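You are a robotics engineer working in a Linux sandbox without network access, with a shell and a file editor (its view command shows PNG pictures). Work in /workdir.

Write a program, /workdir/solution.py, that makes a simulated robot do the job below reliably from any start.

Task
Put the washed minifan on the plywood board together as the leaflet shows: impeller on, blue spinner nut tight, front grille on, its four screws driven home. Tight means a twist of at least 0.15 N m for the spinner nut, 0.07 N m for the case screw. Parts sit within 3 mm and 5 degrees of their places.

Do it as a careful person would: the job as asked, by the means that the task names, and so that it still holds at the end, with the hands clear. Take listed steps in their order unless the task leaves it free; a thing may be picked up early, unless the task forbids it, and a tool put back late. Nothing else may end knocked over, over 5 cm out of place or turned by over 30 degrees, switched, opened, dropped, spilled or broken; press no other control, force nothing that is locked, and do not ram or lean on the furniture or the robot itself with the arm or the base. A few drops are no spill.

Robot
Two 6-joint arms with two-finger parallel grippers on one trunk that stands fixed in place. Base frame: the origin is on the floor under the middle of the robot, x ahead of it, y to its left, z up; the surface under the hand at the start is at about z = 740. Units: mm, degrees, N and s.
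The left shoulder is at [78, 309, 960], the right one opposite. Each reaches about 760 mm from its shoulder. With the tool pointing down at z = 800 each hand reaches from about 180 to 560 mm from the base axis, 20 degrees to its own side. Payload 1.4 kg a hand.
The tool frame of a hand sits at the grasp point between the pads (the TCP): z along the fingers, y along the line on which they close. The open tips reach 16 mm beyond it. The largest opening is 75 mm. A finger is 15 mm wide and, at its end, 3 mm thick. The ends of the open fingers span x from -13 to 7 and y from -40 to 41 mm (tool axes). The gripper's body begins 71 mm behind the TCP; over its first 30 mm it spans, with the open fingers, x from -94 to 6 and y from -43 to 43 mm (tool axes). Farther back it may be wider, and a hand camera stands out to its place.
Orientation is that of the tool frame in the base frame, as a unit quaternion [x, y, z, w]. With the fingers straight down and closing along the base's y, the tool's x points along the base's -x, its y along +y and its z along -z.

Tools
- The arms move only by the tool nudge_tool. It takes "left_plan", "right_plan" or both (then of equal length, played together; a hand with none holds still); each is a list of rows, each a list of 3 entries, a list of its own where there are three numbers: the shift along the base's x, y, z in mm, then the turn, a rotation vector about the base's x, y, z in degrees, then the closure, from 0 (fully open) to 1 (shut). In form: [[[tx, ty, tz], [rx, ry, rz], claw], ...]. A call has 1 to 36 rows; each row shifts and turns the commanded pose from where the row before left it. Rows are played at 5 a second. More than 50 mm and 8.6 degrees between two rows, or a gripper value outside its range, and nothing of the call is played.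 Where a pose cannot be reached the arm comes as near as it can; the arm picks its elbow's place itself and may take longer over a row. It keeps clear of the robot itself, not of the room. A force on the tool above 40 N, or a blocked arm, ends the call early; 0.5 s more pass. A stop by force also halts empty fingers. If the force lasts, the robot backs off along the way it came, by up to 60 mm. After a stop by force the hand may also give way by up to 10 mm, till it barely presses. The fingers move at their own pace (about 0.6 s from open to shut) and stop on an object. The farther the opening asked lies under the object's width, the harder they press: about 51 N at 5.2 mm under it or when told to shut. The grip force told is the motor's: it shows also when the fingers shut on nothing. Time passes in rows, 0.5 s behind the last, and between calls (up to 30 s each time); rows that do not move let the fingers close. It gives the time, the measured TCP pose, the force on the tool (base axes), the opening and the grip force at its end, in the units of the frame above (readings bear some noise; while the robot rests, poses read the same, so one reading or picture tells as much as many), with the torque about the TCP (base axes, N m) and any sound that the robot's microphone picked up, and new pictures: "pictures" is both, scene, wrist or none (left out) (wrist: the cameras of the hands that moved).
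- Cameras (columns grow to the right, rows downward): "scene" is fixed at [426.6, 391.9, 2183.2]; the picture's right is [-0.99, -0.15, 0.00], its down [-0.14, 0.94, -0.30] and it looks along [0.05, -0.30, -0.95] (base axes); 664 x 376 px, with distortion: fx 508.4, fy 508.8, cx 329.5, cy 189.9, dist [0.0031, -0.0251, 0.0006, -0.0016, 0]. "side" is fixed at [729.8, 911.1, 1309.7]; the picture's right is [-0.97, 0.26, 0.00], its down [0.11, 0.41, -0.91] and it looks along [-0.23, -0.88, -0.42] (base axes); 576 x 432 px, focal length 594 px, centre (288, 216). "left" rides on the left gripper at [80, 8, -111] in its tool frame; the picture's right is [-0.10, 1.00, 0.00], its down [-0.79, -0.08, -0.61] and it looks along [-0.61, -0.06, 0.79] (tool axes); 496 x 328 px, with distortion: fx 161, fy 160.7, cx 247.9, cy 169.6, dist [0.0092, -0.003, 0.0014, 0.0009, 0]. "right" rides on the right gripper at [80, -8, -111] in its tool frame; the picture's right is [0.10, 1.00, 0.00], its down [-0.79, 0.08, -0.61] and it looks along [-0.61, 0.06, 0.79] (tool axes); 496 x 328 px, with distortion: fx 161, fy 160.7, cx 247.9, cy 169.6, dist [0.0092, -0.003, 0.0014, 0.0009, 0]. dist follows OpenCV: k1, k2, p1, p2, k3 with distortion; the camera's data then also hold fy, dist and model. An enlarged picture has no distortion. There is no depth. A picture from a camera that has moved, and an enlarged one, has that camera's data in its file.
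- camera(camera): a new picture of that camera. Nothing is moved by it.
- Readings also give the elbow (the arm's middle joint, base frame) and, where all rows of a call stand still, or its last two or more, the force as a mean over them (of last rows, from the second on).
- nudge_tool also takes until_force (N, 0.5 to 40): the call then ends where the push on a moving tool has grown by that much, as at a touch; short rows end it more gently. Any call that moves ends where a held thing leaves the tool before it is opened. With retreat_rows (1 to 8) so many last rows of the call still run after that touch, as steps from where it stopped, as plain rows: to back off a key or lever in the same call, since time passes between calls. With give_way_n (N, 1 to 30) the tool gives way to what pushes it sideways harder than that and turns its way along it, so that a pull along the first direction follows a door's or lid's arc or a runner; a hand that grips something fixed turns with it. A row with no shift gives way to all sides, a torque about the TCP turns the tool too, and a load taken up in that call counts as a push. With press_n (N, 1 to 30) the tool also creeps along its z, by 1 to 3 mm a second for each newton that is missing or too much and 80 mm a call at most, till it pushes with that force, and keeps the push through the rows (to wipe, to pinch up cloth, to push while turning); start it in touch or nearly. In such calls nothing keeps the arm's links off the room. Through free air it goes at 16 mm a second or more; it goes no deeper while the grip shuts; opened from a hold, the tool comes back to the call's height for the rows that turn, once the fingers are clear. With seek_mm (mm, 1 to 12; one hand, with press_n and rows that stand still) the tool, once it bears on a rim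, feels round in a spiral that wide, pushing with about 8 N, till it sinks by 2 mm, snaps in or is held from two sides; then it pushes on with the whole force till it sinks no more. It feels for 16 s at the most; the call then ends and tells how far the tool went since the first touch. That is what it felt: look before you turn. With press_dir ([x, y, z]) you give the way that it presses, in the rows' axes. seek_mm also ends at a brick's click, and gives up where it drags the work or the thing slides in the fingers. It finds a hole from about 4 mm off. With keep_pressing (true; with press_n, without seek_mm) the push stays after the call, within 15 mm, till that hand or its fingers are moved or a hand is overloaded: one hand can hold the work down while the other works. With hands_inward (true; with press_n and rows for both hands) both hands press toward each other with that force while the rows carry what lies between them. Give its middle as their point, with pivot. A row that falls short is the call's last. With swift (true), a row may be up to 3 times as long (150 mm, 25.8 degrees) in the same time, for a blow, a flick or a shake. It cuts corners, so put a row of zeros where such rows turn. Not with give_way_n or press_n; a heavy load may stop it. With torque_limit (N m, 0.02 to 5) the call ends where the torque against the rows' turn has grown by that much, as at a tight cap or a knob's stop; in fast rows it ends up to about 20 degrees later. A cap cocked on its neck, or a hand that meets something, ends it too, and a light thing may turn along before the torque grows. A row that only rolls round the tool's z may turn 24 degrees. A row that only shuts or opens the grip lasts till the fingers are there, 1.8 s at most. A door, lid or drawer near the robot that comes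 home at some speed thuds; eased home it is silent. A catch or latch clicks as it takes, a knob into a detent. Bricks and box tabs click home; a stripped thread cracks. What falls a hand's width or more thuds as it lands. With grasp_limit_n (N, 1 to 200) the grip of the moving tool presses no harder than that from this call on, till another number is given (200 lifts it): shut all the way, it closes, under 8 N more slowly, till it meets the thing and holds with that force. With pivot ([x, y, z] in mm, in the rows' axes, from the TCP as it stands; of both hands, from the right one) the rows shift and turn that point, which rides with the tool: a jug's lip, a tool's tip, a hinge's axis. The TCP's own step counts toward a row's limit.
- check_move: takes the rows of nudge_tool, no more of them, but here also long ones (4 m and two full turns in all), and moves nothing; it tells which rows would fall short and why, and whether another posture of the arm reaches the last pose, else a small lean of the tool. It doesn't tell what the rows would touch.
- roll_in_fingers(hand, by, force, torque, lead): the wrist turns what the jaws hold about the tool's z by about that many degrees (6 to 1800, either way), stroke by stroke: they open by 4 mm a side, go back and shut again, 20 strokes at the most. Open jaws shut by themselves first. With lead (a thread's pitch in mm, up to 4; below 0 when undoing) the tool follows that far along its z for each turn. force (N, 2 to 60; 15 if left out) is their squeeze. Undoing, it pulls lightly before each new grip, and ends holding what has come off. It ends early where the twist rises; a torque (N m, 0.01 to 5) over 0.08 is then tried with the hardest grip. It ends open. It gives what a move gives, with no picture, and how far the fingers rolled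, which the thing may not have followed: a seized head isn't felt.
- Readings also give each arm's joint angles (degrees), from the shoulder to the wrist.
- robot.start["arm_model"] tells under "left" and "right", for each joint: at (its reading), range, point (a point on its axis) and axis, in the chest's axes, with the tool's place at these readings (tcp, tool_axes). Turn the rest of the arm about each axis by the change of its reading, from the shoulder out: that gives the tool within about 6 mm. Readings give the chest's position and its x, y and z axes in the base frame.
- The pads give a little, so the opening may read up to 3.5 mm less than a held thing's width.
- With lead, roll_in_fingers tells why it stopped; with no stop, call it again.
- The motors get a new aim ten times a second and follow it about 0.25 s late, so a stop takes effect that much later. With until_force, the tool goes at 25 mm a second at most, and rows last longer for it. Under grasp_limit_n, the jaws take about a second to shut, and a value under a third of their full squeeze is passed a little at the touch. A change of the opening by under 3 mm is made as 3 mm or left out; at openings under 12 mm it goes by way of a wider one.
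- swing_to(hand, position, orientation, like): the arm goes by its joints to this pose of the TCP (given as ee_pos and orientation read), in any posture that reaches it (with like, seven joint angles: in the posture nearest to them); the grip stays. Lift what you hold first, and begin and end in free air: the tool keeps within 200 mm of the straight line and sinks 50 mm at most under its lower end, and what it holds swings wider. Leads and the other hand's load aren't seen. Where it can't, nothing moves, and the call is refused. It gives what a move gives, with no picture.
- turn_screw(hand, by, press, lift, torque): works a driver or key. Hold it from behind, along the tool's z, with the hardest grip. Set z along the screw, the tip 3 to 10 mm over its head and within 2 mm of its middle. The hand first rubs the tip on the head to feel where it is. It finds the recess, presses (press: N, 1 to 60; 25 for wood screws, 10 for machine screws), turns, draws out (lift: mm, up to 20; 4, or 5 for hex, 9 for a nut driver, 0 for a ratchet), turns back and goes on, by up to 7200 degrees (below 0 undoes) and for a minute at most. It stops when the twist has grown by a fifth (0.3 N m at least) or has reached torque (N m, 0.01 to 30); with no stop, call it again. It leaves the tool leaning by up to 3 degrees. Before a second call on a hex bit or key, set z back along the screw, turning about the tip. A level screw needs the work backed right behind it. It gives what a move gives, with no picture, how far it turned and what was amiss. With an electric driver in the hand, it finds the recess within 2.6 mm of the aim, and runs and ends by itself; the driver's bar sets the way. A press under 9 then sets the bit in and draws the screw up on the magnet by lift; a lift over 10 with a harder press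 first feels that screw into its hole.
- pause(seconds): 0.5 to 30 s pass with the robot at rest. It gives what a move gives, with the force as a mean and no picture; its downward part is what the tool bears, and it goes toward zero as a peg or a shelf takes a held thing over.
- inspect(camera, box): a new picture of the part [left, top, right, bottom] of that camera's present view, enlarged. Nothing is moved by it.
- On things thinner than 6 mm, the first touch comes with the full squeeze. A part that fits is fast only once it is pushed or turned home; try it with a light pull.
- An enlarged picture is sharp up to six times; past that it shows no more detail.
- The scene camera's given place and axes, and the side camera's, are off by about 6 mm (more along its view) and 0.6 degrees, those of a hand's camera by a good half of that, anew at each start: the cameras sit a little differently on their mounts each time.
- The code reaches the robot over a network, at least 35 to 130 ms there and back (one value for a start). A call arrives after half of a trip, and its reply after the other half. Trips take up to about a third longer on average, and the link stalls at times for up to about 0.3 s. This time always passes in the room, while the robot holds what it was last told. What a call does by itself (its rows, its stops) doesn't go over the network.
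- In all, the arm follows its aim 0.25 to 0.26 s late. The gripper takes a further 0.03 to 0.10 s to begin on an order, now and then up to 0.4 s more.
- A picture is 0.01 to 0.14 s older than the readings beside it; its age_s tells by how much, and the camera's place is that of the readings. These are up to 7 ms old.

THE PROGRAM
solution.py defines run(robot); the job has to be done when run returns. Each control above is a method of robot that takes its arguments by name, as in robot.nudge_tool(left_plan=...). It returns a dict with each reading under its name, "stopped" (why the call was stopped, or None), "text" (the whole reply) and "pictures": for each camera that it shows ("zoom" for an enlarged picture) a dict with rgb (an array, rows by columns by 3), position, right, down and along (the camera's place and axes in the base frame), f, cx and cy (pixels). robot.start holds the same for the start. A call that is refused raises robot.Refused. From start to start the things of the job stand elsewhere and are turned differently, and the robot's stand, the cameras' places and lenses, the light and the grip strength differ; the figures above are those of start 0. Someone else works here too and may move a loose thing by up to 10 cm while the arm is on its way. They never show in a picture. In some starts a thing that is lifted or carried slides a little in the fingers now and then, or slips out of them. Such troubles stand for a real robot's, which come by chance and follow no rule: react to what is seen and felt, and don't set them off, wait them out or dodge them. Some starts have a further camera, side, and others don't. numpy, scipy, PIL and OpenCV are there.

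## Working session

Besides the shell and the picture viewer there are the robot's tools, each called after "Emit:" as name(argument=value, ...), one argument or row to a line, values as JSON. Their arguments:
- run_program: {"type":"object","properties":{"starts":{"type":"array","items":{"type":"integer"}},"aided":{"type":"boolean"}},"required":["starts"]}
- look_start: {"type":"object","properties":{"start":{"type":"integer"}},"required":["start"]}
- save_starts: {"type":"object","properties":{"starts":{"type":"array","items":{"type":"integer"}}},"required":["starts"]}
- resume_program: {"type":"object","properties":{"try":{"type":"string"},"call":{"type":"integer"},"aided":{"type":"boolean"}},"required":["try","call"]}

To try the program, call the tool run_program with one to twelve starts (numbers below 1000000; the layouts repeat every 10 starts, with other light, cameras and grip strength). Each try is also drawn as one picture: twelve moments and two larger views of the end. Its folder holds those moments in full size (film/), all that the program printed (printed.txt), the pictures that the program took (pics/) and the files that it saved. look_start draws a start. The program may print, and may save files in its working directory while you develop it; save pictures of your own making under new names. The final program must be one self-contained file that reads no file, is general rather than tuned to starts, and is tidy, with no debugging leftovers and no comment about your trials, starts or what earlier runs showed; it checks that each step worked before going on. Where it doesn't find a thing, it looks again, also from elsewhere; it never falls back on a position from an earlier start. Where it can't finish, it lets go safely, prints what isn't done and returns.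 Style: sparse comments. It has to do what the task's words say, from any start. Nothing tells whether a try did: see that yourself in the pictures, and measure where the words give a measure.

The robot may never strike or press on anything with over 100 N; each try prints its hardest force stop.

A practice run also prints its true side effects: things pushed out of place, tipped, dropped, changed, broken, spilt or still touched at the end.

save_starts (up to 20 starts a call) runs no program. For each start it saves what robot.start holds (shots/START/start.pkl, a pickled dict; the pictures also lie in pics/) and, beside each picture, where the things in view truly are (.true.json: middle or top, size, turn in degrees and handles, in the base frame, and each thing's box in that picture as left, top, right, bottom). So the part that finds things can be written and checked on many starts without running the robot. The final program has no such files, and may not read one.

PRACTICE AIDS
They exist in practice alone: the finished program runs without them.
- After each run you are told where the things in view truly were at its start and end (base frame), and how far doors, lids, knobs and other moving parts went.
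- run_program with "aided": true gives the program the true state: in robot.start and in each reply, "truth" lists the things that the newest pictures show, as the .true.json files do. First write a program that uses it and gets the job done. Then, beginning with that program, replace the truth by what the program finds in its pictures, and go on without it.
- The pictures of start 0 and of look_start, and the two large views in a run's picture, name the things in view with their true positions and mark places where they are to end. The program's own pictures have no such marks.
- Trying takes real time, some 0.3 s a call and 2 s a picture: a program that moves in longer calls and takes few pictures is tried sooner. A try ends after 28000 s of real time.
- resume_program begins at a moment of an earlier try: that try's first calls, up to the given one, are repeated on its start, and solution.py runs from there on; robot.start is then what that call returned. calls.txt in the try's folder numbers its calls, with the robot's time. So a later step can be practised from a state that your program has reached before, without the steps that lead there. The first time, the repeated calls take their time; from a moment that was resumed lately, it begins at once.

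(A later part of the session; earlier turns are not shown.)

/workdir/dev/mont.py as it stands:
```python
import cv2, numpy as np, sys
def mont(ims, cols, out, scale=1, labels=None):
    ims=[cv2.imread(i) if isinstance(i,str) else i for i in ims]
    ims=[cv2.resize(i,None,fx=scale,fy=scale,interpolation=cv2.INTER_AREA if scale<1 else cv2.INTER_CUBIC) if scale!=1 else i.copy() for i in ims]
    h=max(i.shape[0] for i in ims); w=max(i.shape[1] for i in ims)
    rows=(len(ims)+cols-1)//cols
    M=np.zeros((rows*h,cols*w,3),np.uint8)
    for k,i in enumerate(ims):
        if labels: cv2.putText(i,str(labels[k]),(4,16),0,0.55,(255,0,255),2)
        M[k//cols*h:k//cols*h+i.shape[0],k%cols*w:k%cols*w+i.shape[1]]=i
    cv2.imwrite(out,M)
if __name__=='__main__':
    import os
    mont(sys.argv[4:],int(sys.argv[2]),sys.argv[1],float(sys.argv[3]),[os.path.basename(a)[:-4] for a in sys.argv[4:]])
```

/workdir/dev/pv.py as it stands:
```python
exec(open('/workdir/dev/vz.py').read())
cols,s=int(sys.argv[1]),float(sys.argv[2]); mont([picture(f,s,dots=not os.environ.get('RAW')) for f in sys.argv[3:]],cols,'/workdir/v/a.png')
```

Emit:
run_program(
  starts=[0,2,3,4,7,13],
  aided=true,
)

```text
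start 0: the program ran to its end; ended at 55 s after 60 calls; force stops 0; side effects: none; picture: runs/008_start0/film.png
truly, at the start (base frame, mm): fan impeller middle [490.0, -245.0, 769.0], turned -139.0 degrees; front grille middle [790.0, 112.0, 773.0], turned -139.0 degrees; spinner nut middle [606.0, 134.0, 763.0], turned -139.0 degrees; case screw middle [386.0, -70.0, 773.0], turned -139.0 degrees; case screw middle [384.0, -138.0, 773.0], turned -139.0 degrees; case screw middle [352.0, -100.0, 773.0], turned -139.0 degrees; cross screwdriver middle [353.0, -263.0, 769.0], turned -49.0 degrees; motor cage middle [606.0, -58.0, 797.0], turned -139.0 degrees; fan board middle [600.0, -51.0, 780.0], turned -139.0 degrees; perfume box middle [140.0, -479.0, 758.0], turned -142.0 degrees; hair oil box middle [196.0, -543.0, 757.0], turned -137.0 degrees
truly, at the end (base frame, mm): fan impeller middle [490.0, -245.0, 769.0], turned -139.0 degrees; front grille middle [790.0, 112.0, 773.0], turned -139.0 degrees; spinner nut middle [606.0, 134.0, 763.0], turned -139.0 degrees; case screw middle [386.0, -70.0, 773.0], turned -139.0 degrees; case screw middle [384.0, -138.0, 773.0], turned -139.0 degrees; case screw middle [352.0, -100.0, 773.0], turned -139.0 degrees; motor cage middle [606.0, -58.0, 797.0], turned -139.0 degrees; fan board middle [600.0, -51.0, 780.0], turned -139.0 degrees; cross screwdriver middle [353.0, -263.0, 769.0], turned -49.0 degrees; fan leaflet middle [780.0, -283.0, 873.0], turned -132.0 degrees

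start 2: the program ran to its end; ended at 26 s after 15 calls; force stops 0; side effects: none; picture: runs/008_start2/film.png
truly, at the start (base frame, mm): fan impeller middle [661.0, -109.0, 769.0], turned -76.0 degrees; front grille middle [480.0, 321.0, 773.0], turned -76.0 degrees; spinner nut middle [377.0, 149.0, 763.0], turned -9.0 degrees; case screw middle [458.0, -122.0, 773.0], turned -76.0 degrees; case screw middle [517.0, -154.0, 773.0], turned -76.0 degrees; case screw middle [469.0, -166.0, 773.0], turned -76.0 degrees; cross screwdriver middle [615.0, -238.0, 769.0], turned 14.0 degrees; motor cage middle [547.0, 80.0, 797.0], turned -76.0 degrees; fan board middle [539.0, 78.0, 780.0], turned -76.0 degrees
truly, at the end (base frame, mm): fan impeller middle [661.0, -109.0, 769.0], turned -76.0 degrees; front grille middle [480.0, 321.0, 773.0], turned -76.0 degrees; spinner nut middle [377.0, 149.0, 763.0], turned -9.0 degrees; case screw middle [458.0, -122.0, 773.0], turned -76.0 degrees; case screw middle [517.0, -154.0, 773.0], turned -76.0 degrees; case screw middle [469.0, -166.0, 773.0], turned -76.0 degrees; motor cage middle [547.0, 80.0, 797.0], turned -76.0 degrees; fan board middle [539.0, 78.0, 780.0], turned -76.0 degrees; cross screwdriver middle [615.0, -238.0, 769.0], turned 14.0 degrees; fan leaflet middle [824.0, 102.0, 873.0], turned -80.0 degrees

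start 3: the program ran to its end; ended at 21 s after 11 calls; force stops 0; side effects: none; picture: runs/008_start3/film.png
truly, at the start (base frame, mm): fan impeller middle [656.0, -106.0, 769.0], turned -95.0 degrees; front grille middle [625.0, 359.0, 773.0], turned -95.0 degrees; spinner nut middle [477.0, 247.0, 763.0], turned -95.0 degrees; case screw middle [510.0, -57.0, 773.0], turned -95.0 degrees; case screw middle [460.0, -52.0, 773.0], turned -95.0 degrees; case screw middle [506.0, -102.0, 773.0], turned -95.0 degrees; case screw middle [456.0, -97.0, 773.0], turned -95.0 degrees; perfume box middle [566.0, -517.0, 758.0], turned -98.0 degrees; cross screwdriver middle [570.0, -214.0, 769.0], turned -5.0 degrees
truly, at the end (base frame, mm): fan impeller middle [656.0, -106.0, 769.0], turned -95.0 degrees; front grille middle [625.0, 359.0, 773.0], turned -95.0 degrees; spinner nut middle [477.0, 247.0, 763.0], turned -95.0 degrees; case screw middle [510.0, -57.0, 773.0], turned -95.0 degrees; case screw middle [460.0, -52.0, 773.0], turned -95.0 degrees; case screw middle [506.0, -102.0, 773.0], turned -95.0 degrees; case screw middle [456.0, -97.0, 773.0], turned -95.0 degrees; cross screwdriver middle [570.0, -214.0, 769.0], turned -5.0 degrees

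start 4: the program ran to its end; ended at 19 s after 11 calls; force stops 0; side effects: none; picture: runs/008_start4/film.png
truly, at the start (base frame, mm): fan impeller middle [525.0, -180.0, 769.0], turned -135.0 degrees; front grille middle [796.0, 199.0, 773.0], turned -135.0 degrees; spinner nut middle [618.0, 223.0, 763.0], turned -77.0 degrees; case screw middle [443.0, -50.0, 773.0], turned -135.0 degrees; case screw middle [407.0, -14.0, 773.0], turned -135.0 degrees; case screw middle [411.0, -82.0, 773.0], turned -135.0 degrees; case screw middle [376.0, -46.0, 773.0], turned -135.0 degrees; cross screwdriver middle [390.0, -209.0, 769.0], turned -45.0 degrees; perfume box middle [195.0, -441.0, 758.0], turned -138.0 degrees; motor cage middle [626.0, 16.0, 797.0], turned -135.0 degrees; hair oil box middle [255.0, -501.0, 757.0], turned -133.0 degrees
truly, at the end (base frame, mm): fan impeller middle [525.0, -180.0, 769.0], turned -135.0 degrees; front grille middle [796.0, 199.0, 773.0], turned -135.0 degrees; spinner nut middle [618.0, 223.0, 763.0], turned -77.0 degrees; case screw middle [443.0, -50.0, 773.0], turned -135.0 degrees; case screw middle [407.0, -14.0, 773.0], turned -135.0 degrees; case screw middle [411.0, -82.0, 773.0], turned -135.0 degrees; case screw middle [376.0, -46.0, 773.0], turned -135.0 degrees; motor cage middle [626.0, 16.0, 797.0], turned -135.0 degrees; fan board middle [620.0, 22.0, 780.0], turned -135.0 degrees; fan leaflet middle [812.0, -194.0, 873.0], turned -139.0 degrees; cross screwdriver middle [390.0, -209.0, 769.0], turned -45.0 degrees

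start 7: the program ran to its end; ended at 22 s after 13 calls; force stops 0; side effects: none; picture: runs/008_start7/film.png
truly, at the start (base frame, mm): fan impeller middle [614.0, -230.0, 769.0], turned -101.0 degrees; front grille middle [630.0, 236.0, 773.0], turned -101.0 degrees; spinner nut middle [465.0, 151.0, 763.0], turned -26.0 degrees; case screw middle [474.0, -167.0, 773.0], turned -101.0 degrees; case screw middle [425.0, -157.0, 773.0], turned -101.0 degrees; case screw middle [465.0, -211.0, 773.0], turned -101.0 degrees; case screw middle [416.0, -201.0, 773.0], turned -101.0 degrees; cross screwdriver middle [518.0, -328.0, 769.0], turned -11.0 degrees; motor cage middle [590.0, -11.0, 797.0], turned -101.0 degrees; fan board middle [581.0, -10.0, 780.0], turned -101.0 degrees
truly, at the end (base frame, mm): fan impeller middle [614.0, -230.0, 769.0], turned -101.0 degrees; front grille middle [630.0, 236.0, 773.0], turned -101.0 degrees; spinner nut middle [465.0, 151.0, 763.0], turned -26.0 degrees; case screw middle [474.0, -167.0, 773.0], turned -101.0 degrees; case screw middle [425.0, -157.0, 773.0], turned -101.0 degrees; case screw middle [465.0, -211.0, 773.0], turned -101.0 degrees; case screw middle [416.0, -201.0, 773.0], turned -101.0 degrees; motor cage middle [590.0, -11.0, 797.0], turned -101.0 degrees; fan board middle [581.0, -10.0, 780.0], turned -101.0 degrees; cross screwdriver middle [518.0, -328.0, 769.0], turned -11.0 degrees; fan leaflet middle [881.0, -102.0, 873.0], turned -95.0 degrees

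start 13: the program ran to its end; ended at 21 s after 11 calls; force stops 0; side effects: none; picture: runs/008_start13/film.png
truly, at the start (base frame, mm): fan impeller middle [656.0, -107.0, 769.0], turned -95.0 degrees; front grille middle [625.0, 358.0, 773.0], turned -95.0 degrees; spinner nut middle [477.0, 247.0, 763.0], turned -95.0 degrees; case screw middle [510.0, -57.0, 773.0], turned -95.0 degrees; case screw middle [460.0, -53.0, 773.0], turned -95.0 degrees; case screw middle [506.0, -102.0, 773.0], turned -95.0 degrees; case screw middle [456.0, -97.0, 773.0], turned -95.0 degrees; perfume box middle [566.0, -517.0, 758.0], turned -98.0 degrees; soap box middle [555.0, -636.0, 754.0], turned -91.0 degrees; cross screwdriver middle [570.0, -214.0, 769.0], turned -5.0 degrees
truly, at the end (base frame, mm): fan impeller middle [656.0, -107.0, 769.0], turned -95.0 degrees; front grille middle [625.0, 358.0, 773.0], turned -95.0 degrees; spinner nut middle [477.0, 247.0, 763.0], turned -95.0 degrees; case screw middle [510.0, -57.0, 773.0], turned -95.0 degrees; case screw middle [460.0, -53.0, 773.0], turned -95.0 degrees; case screw middle [506.0, -102.0, 773.0], turned -95.0 degrees; case screw middle [456.0, -97.0, 773.0], turned -95.0 degrees; cross screwdriver middle [570.0, -214.0, 769.0], turned -5.0 degrees
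```

```bash
cd /workdir; sed -n '1,200p' runs/008_start0/log.txt | cut -c1-260 | grep -v '^room' | sed -n '13,80p'; for k in 4 13; do grep -v '^#' runs/008_start$k/log.txt | cut -c1-200; done
```

```text
#12 run t22.2 r at [129.41   2.67 102.08] err [ 1.06 -0.36 -0.88] [ 0.11 -0.    0.26] F [ 1.6 -0.2 -0.9] M [0.05, 0.04, 0.02] gap 74.9 0.1 
#13 run t23.0 r at [129.41   2.67 102.08] err [ 0.56 -0.37 -0.89] [ 0.11 -0.    0.26] F [2.8 0.3 0.3] M [0.04, 0.02, 0.0] gap 74.9 0.0 
#14 run t23.9 r at [128.96   3.22 102.47] err [ 0.75 -0.48 -0.5 ] [ 0.15 -0.11  0.15] F [-4.2 -1.8 -1.2] M [-0.02, 0.02, 0.02] gap 74.9 0.0 
#15 run t24.6 r at [128.75   3.13 102.78] err [ 0.35 -0.29 -0.21] [ 0.17 -0.25  0.15] F [-1.1 -0.4 -0.7] M [0.01, 0.01, 0.0] gap 74.9 0.0 
#16 run t25.4 r at [128.02   3.66 103.06] err [ 0.75 -0.2   0.08] [ 0.17 -0.25  0.15] F [-2.4 -0.3 -1. ] M [-0.02, -0.04, 0.02] gap 74.9 0.1 
#17 run t26.1 r at [128.     3.67 103.17] err [ 0.25 -0.21  0.17] [ 0.15 -0.37  0.26] F [-2.2 -0.9 -0.8] M [0.03, 0.01, -0.02] gap 74.9 0.1 
#18 run t26.9 r at [128.     3.67 103.17] err [-0.26 -0.22  0.16] [ 0.15 -0.37  0.26] F [-1.7 -1.  -0.8] M [0.02, -0.03, -0.01] gap 74.9 0.0 
#19 run t27.6 r at [128.     3.67 103.17] err [ 0.25 -0.21  0.17] [ 0.15 -0.37  0.26] F [-1.3 -1.2 -0.3] M [0.01, -0.03, 0.0] gap 74.9 0.0 
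#20 run t28.4 r at [128.75   3.13 101.87] err [-0.15 -0.3  -1.12] [ 0.12 -0.12  0.26] F [ 1.2 -0.9  1. ] M [0.01, 0.01, 0.01] gap 74.9 0.1 
#21 run t29.1 r at [128.81   3.21 102.07] err [ 0.35 -0.39 -0.91] [ 0.12 -0.12  0.26] F [-1.  -0.2 -0.6] M [0.0, -0.02, 0.02] gap 74.9 0.1 
#22 run t30.0 r at [129.47   2.61 102.29] err [-0.05 -0.38 -0.7 ] [ 0.12 -0.12  0.26] F [ 0.9  1.  -0.5] M [0.04, 0.0, 0.01] gap 74.9 0.0 
#23 run t30.7 r at [129.21   2.3  102.19] err [ 0.46  0.03 -0.79] [ 0.12 -0.11  0.26] F [3.1 0.6 0.5] M [-0.02, 0.01, -0.03] gap 74.9 0.1 
#24 run t31.5 r at [129.14   2.23 102.09] err [ 0.96  0.14 -0.88] [ 0.12 -0.11  0.26] F [ 0.1  0.5 -0.5] M [0.01, 0.01, 0.02] gap 74.9 0.0 
#25 run t32.2 r at [129.14   2.23 102.09] err [ 0.96 -0.36 -0.88] [ 0.12 -0.11  0.26] F [ 0.9  0.6 -0.6] M [0.03, 0.05, 0.0] gap 74.9 0.1 
#26 run t33.0 r at [129.14   2.23 102.09] err [ 0.96 -0.85 -0.89] [ 0.12 -0.11  0.26] F [ 0.4  0.5 -0.3] M [0.0, 0.01, 0.01] gap 74.9 0.0 
#27 run t33.8 r at [129.21   0.94 102.29] err [ 0.05 -0.45 -0.69] [ 0.08 -0.01  0.37] F [2.6 0.1 0.2] M [0.02, -0.01, 0.0] gap 74.9 0.2 
#28 run t34.5 r at [128.02   0.65 103.49] err [0.75 0.06 0.5 ] [ 0.14 -0.25  0.26] F [-1.9 -1.   0.5] M [-0.03, 0.0, 0.03] gap 74.9 0.0 
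#29 run t35.3 r at [128.02   0.65 103.49] err [ 0.75 -0.44  0.5 ] [ 0.14 -0.25  0.26] F [-1.1 -1.2 -1.3] M [0.02, 0.01, 0.03] gap 74.9 0.1 
#30 run t36.0 r at [127.73  -0.45 103.39] err [0.25 0.07 0.39] [ 0.14 -0.24  0.26] F [-0.7 -0.6  0.6] M [-0.06, 0.02, 0.0] gap 74.9 0.0 
#31 run t36.8 r at [128.55   0.17 102.59] err [ 0.05 -0.44 -0.4 ] [ 0.12 -0.11  0.26] F [0.5 0.5 0.5] M [-0.02, 0.01, 0.01] gap 74.9 0.1 
#32 run t37.6 r at [128.61   0.25 102.59] err [ 0.05 -0.04 -0.4 ] [ 0.12 -0.11  0.26] F [0.4 0.7 0.8] M [-0.01, 0.03, 0.03] gap 74.9 0.2 
#33 run t38.3 r at [129.45   0.59 101.79] err [-0.35 -0.35 -1.19] [0.09 0.11 0.27] F [ 0.2  0.5 -0.2] M [0.0, 0.02, 0.02] gap 74.9 0.0 
#34 run t39.1 r at [129.54   1.59 102.17] err [ 0.26 -0.65 -0.79] [0.01 0.1  0.13] F [-3.5 -1.7 -0.9] M [-0.02, -0.07, 0.04] gap 74.9 0.0 
#35 run t39.9 r at [129.35   2.59 102.97] err [ 1.06 -0.76  0.02] [ 0.05 -0.01  0.01] F [-2.6 -0.8 -0.8] M [-0.02, -0.02, -0.02] gap 74.9 0.1 
#36 run t40.6 r at [129.35   2.59 102.87] err [ 1.06 -0.26 -0.08] [ 0.05 -0.01  0.01] F [-1.9 -0.9 -0.8] M [-0.01, -0.03, -0.02] gap 74.9 0.0 
#37 run t41.4 r at [129.72   2.25 102.58] err [ 0.56 -0.26 -0.88] [ 0.05 -0.01  0.01] F [0.6 1.1 0.4] M [0.0, -0.01, 0.01] gap 74.9 0.1 
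#38 run t42.1 r at [129.72   2.25 102.58] err [ 0.56 -0.26 -1.37] [ 0.05 -0.01  0.01] F [ 1.3  0.2 -0.4] M [0.01, 0.02, -0.02] gap 74.9 0.1 
#39 run t42.9 r at [129.72   2.25 102.58] err [ 0.56 -0.26 -1.87] [ 0.05 -0.01  0.01] F [1.4 1.2 0.3] M [0.0, -0.02, -0.04] gap 74.9 0.1 
#40 run t43.6 r at [129.57   2.39 103.78] err [ 0.76 -0.26 -1.17] [ 0.05 -0.01  0.01] F [-0.3  0.1 -0.7] M [0.04, -0.03, 0.01] gap 74.9 0.0 
#41 run t44.4 r at [129.42   2.53 104.18] err [ 0.96 -0.26 -1.27] [ 0.05 -0.01  0.01] F [-2.   0.6 -0.7] M [-0.02, -0.01, -0.03] gap 74.9 0.0 
#42 run t45.2 r at [129.42   2.39 104.68] err [ 0.86 -0.16 -1.27] [ 0.02 -0.01  0.12] F [0.8 0.1 0.7] M [0.03, -0.01, 0.02] gap 74.9 0.1 
#43 run t45.9 r at [129.42   2.39 104.68] err [ 0.86 -0.16 -0.77] [ 0.02 -0.01  0.12] F [1.5 0.5 0.2] M [0.02, -0.01, 0.01] gap 74.9 0.0 
#44 run t46.7 r at [129.86   2.13 103.68] err [ 0.36 -0.26 -1.27] [0.01 0.1  0.13] F [1.4 0.9 0. ] M [0.03, -0.01, -0.01] gap 74.9 0.1 
#45 run t47.5 r at [130.07   2.07 103.19] err [ 0.16 -0.36 -1.27] [0.01 0.1  0.13] F [ 1.1  0.2 -0.2] M [-0.02, 0.01, 0.01] gap 74.9 0.0 
#46 run t48.2 r at [130.07   2.07 103.29] err [ 0.16 -0.36 -0.67] [0.01 0.1  0.13] F [2.3 0.2 0.6] M [0.02, 0.02, -0.01] gap 74.9 0.0 
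#47 run t49.0 r at [130.58   1.87 102.68] err [-0.34 -0.56 -0.78] [-0.12  0.22  0.09] F [3.2 0.8 0. ] M [-0.03, 0.02, -0.01] gap 74.9 0.1 
#48 run t49.7 r at [129.97   1.48 102.47] err [-0.14  0.14 -0.48] [-0.01  0.24  0.12] F [0.2 0.3 0.1] M [0.01, -0.01, 0.0] gap 74.9 0.0 
#49 run t50.9 r at [130.05   1.41 102.47] err [-0.24  0.14 -0.48] [-0.01  0.24  0.12] F [-0.1 -0.4 -0.1] M [-0.02, 0.02, -0.02] gap 74.9 0.2 
#50 run t52.0 r at [130.05   1.41 102.47] err [-0.24  0.14 -0.48] [-0.01  0.24  0.12] F [-0.7  0.2 -1.6] M [-0.05, 0.02, 0.02] gap 74.9 0.1 
#51 run t53.2 r at [130.05   1.41 102.47] err [-0.24  0.14 -0.48] [-0.01  0.24  0.12] F [-0.2  0.3  0.2] M [0.01, 0.02, -0.01] gap 74.9 0.1 
#52 run t54.3 r at [130.05   1.41 102.47] err [-0.24  0.14 -0.48] [-0.01  0.24  0.12] F [-1.   0.3  0.3] M [0.0, 0.04, -0.01] gap 74.9 0.0 
300 -300 770 every row is in reach
300 -150 770 every row is in reach
260 -300 770 every row is in reach
260 -150 770 every row is in reach
220 -300 770 right hand would fall short: row 3 (row 3: the arm would meet the robot's body; short by 114.0 mm and 0.0 degrees; another posture of the arm reaches the last pose)
220 -150 770 every row is in reach
180 -300 770 right hand would fall short: row 2, 3 (row 2: joint 4 at its end (1 is at the shoulder); short by 12.0 mm and 1.0 degrees; no clear posture reaches the last pose from here; it does with the tool turned by [-11.0, 11.0, 0.0] degrees about the base 
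180 -150 770 right hand would fall short: row 3 (row 3: the arm would meet the robot's body; short by 106.0 mm and 0.0 degrees; no clear posture reaches the last pose from here)
room -8.0
room -8.0
room 27.559850736341495
    f001_cage score 0.87 n 357 off [ 2.7   2.08 12.09  2.93 -1.14  0.28] 2.2s
bias [-0.37  0.3   0.13  1.98  2.26  0.86] board [  0.95 -10.8   -0.49   0.02  -0.01   0.37] [ 1.07  0.86  1.31  1.31  1.11  2.17 10.03  5.82  4.6   0.2   0.2   2.04]
room 18.219794147185333
    f002_cage score 0.84 n 343 off [ 3.53  0.95  0.83 -0.11 -0.17  0.01] 0.4s
bias [-0.39 -0.75  1.    2.3   2.25  0.8 ] board [  4.3  -13.99   3.94  -0.1   -0.13   0.39] [0.97 0.69 1.19 0.9  0.22 0.28 9.83 3.97 4.17 0.18 0.18 0.99]
room -8.0
room -8.0
room -8.0
room 10.00975389728275
    f003_cage score 0.85 n 319 off [25.78 -6.23 -9.87 -0.41 -4.36  2.12] 1.1s
bias [-0.23  0.3  -0.16 -4.81  1.01  1.28] board [ 0.22  1.29  1.36  0.   -0.02  1.49] [ 1.04  0.83  1.33  1.35  1.3   2.    5.66 10.4   4.62  0.2   0.2   1.99]
room 18.645033878444096
    f001_cage score 0.88 n 350 off [-12.76  -3.21 -15.69  -4.06   1.59  -1.87] 3.0s
bias [-0.4  -0.67 -0.3  -3.29  0.14 -1.33] board [-1.36 20.86  1.19 -0.04  0.   -1.03] [ 1.11  0.88  1.31  0.98  1.24  2.16 10.01  4.61  4.49  0.2   0.2   2.2 ]
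room -8.0
room 41.798774556401064
    f002_cage score 0.83 n 367 off [ 6.73  2.05  0.53  0.19  0.33 -0.41] 0.5s
bias [ 0.31  0.8  -0.44 -4.93  0.18 -2.03] board [-3.13 31.22 -7.3   0.1  -0.1   0.05] [0.98 0.73 0.85 0.57 0.33 0.49 9.95 3.61 3.56 0.19 0.19 1.05]
room 37.549584729506975
    f003_cage score 0.81 n 367 off [-2.64 -2.06  0.99  0.37 -0.6   0.14] 0.4s
bias [ 0.46  1.58 -1.48 -4.46  0.04 -1.54] board [-4.92 32.31 -8.56  0.06 -0.12 -0.18] [0.96 0.59 0.72 0.53 0.2  0.27 9.81 3.14 3.21 0.18 0.18 0.98]
room -8.0
room -8.0
room -8.0
room -8.0
```

```bash
cd /workdir; python3 dev/pv.py 4 .8 runs/008_start*/survey_*.pkl
```

```text
(no output)
```

View /workdir/v/a.png

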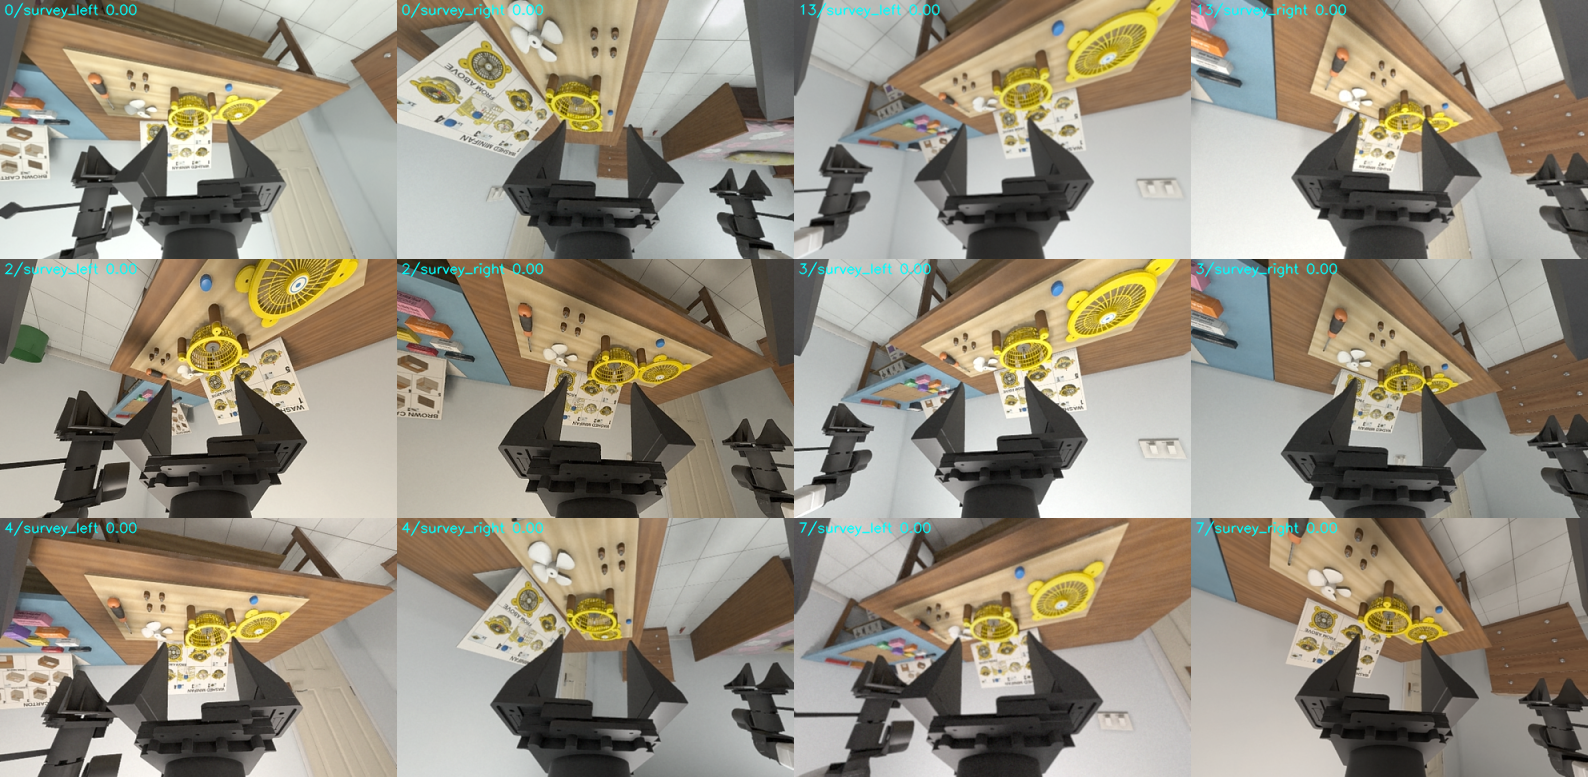

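```bash
cd /workdir; grep -v '^   ' runs/005_start0/printed.txt | cut -c1-220 | head -40; cat dev/e3.py | head -40; head -5 runs/005_start0/calls.txt
```

```text
 right t 2.2 p [425.9 -67.3 903.1] err [-1.2  1.3 -1.2] [ 0.2 -0.1 -0.3] F [0.1 0.6 0.8] M [0.03, -0.02, -0.01] gap 52.9 0.0 
 right t 3.5 p [462.5 -55.  836.6] err [-0.8  0.5 -1.7] [-0.1  0.1 -0.3] F [-1.8 -0.9  0.3] M [0.0, 0.05, 0.01] gap 52.9 0.1 
 right t 4.8 p [484.9 -47.5 806. ] err [-2.6 -0.8 -1.7] [-0.6  0.6 -0.4] F [-5.5 -2.5  2.3] M [0.01, -0.21, -0.13] gap 52.9 0.1 
 right t 6.5 p [484.4 -44.1 805. ] err [-3.1  2.6 -2.7] [0.5 1.5 0.2] F [-2.3 -3.6  0.7] M [0.5, 0.29, 0.17] gap 32.0 50.9 
 right t 7.5 p [483.1 -43.6 806. ] err [ 4.6  6.1 -1.7] [ 1.7 -0.2  0.8] F [10.5  2.2 -1.7] M [0.46, 0.69, 0.4] gap 32.0 50.4 
 right t 8.4 p [474.2 -44.9 806.4] err [ 4.7  7.8 -1.3] [ 2.2 -0.4  0.8] F [12.1  3.  -3.5] M [0.68, 0.68, 0.45] gap 31.7 49.8 
 right t 9.4 p [464.3 -48.3 806.3] err [ 3.8  7.4 -1.4] [ 2.4 -0.3  0.6] F [ 8.7  3.2 -3.3] M [0.42, 0.44, 0.25] gap 31.7 48.9 
[([581.0, -56.0, 780.0], -140.0), ([772.0, 106.0, 773.0], -140.0), ([588.0, 129.0, 763.0], -140.0)]
 right t 10.5 p [454.3 -51.  806.2] err [ 2.8  7.7 -1.5] [ 2.5 -0.1  0.6] F [10.7  3.2 -4.8] M [0.43, 0.5, 0.24] gap 31.7 49.3 
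 right t 11.4 p [445.3 -53.5 806.1] err [ 2.8  8.2 -1.6] [2.5 0.1 0.4] F [ 9.9  1.4 -1. ] M [0.71, 0.52, 0.28] gap 31.7 48.5 
 right t 12.4 p [435.8 -56.6 806.2] err [ 2.3  8.1 -1.5] [2.5 0.3 0.3] F [ 9.6  4.6 -4. ] M [0.47, 0.48, 0.17] gap 31.7 48.6 
[([552.0, -64.0, 780.0], -140.0), ([743.0, 97.0, 773.0], -140.0), ([560.0, 121.0, 763.0], -140.0)]
 right t 13.4 p [426.2 -59.7 806.1] err [ 1.7  8.  -1.6] [2.5 0.3 0.3] F [ 8.4  3.5 -5.5] M [0.51, 0.31, 0.07] gap 31.7 48.3 
 right t 14.4 p [416.6 -63.2 806.1] err [ 1.1  7.5 -1.6] [2.6 0.5 0.3] F [ 8.1  4.  -3.6] M [0.41, 0.44, 0.2] gap 31.7 48.5 
 right t 15.4 p [407.1 -66.2 806.3] err [ 0.6  7.5 -1.4] [2.5 0.6 0.2] F [ 8.7  3.8 -5. ] M [0.48, 0.44, 0.17] gap 31.7 48.6 
[([524.0, -74.0, 780.0], -140.0), ([715.0, 88.0, 773.0], -140.0), ([531.0, 112.0, 763.0], -140.0)]
def run(robot):
    A=Arm(robot,'right'); th=truth(robot.start)
    c=np.array(th['motor cage']['centre']); yaw=th['motor cage']['yaw']; Rb=rot([0,0,yaw])
    boss=c+Rb@[76,-84,0]; boss[2]=800
    R=tool(20,40)
    back=-R[:,2]
    A.go(boss+back*110+[0,0,20],R,claw=.3,still=1)
    A.go(boss+back*50,R,still=1);A.snap('a')
    A.go(boss+back*10,R,still=1);A.snap('a2');A.snap('a3',[230,170,430,320],cam='side')
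    A.go(claw=1,still=3)
    for i in range(9):
        A.go(A.cp+[-9,-3,0],still=1)
        if i%3==2: t=truth(A.snap('d',cam='scene')); print([ (t[n]['centre'],t[n]['yaw']) for n in ['fan board','front grille','spinner nut'] if n in t])
1 2.2 s nudge_tool
2 3.5 s nudge_tool
3 3.6 s camera
4 4.8 s nudge_tool
5 4.9 s camera
```

```bash
cd /workdir; python3 dev/mont.py v/a.png 3 1 runs/006_start2/{imp1,nut0,nut1,screw1,screw2,grille2}.png; ls runs/002_start7/pics runs/002_start7 runs/003_start0 | head -60 | tr '\n' ' '
```

```text
runs/002_start7: calls.txt film film.png pics printed.txt solution.py z_cage_scene.png z_cage_side.png z_grille_scene.png z_grille_side.png z_impeller_scene.png z_impeller_side.png z_leaf0_scene.png z_leaf0_side.png z_leaf1_scene.png z_leaf1_side.png z_leaf2_scene.png z_leaf2_side.png z_leaf3_scene.png z_leaf3_side.png z_leafall_scene.png z_leafall_side.png z_nut_scene.png z_nut_side.png z_screw_scene.png z_screw_side.png z_screwdriver_scene.png z_screwdriver_side.png  runs/002_start7/pics: 000_left.json 000_left.png 000_right.json 000_right.png 000_scene.json 000_scene.png 000_side.json 000_side.png 001_zoom.json 001_zoom.png 002_zoom.json 002_zoom.png 003_zoom.json 003_zoom.png 004_zoom.json 004_zoom.png 005_zoom.json 005_zoom.png 006_zoom.json 006_zoom.png 007_zoom.json 007_zoom.png 008_zoom.json 008_zoom.png 009_zoom.json 009_zoom.png 010_zoom.json 010_zoom.png 011_zoom.json 
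```

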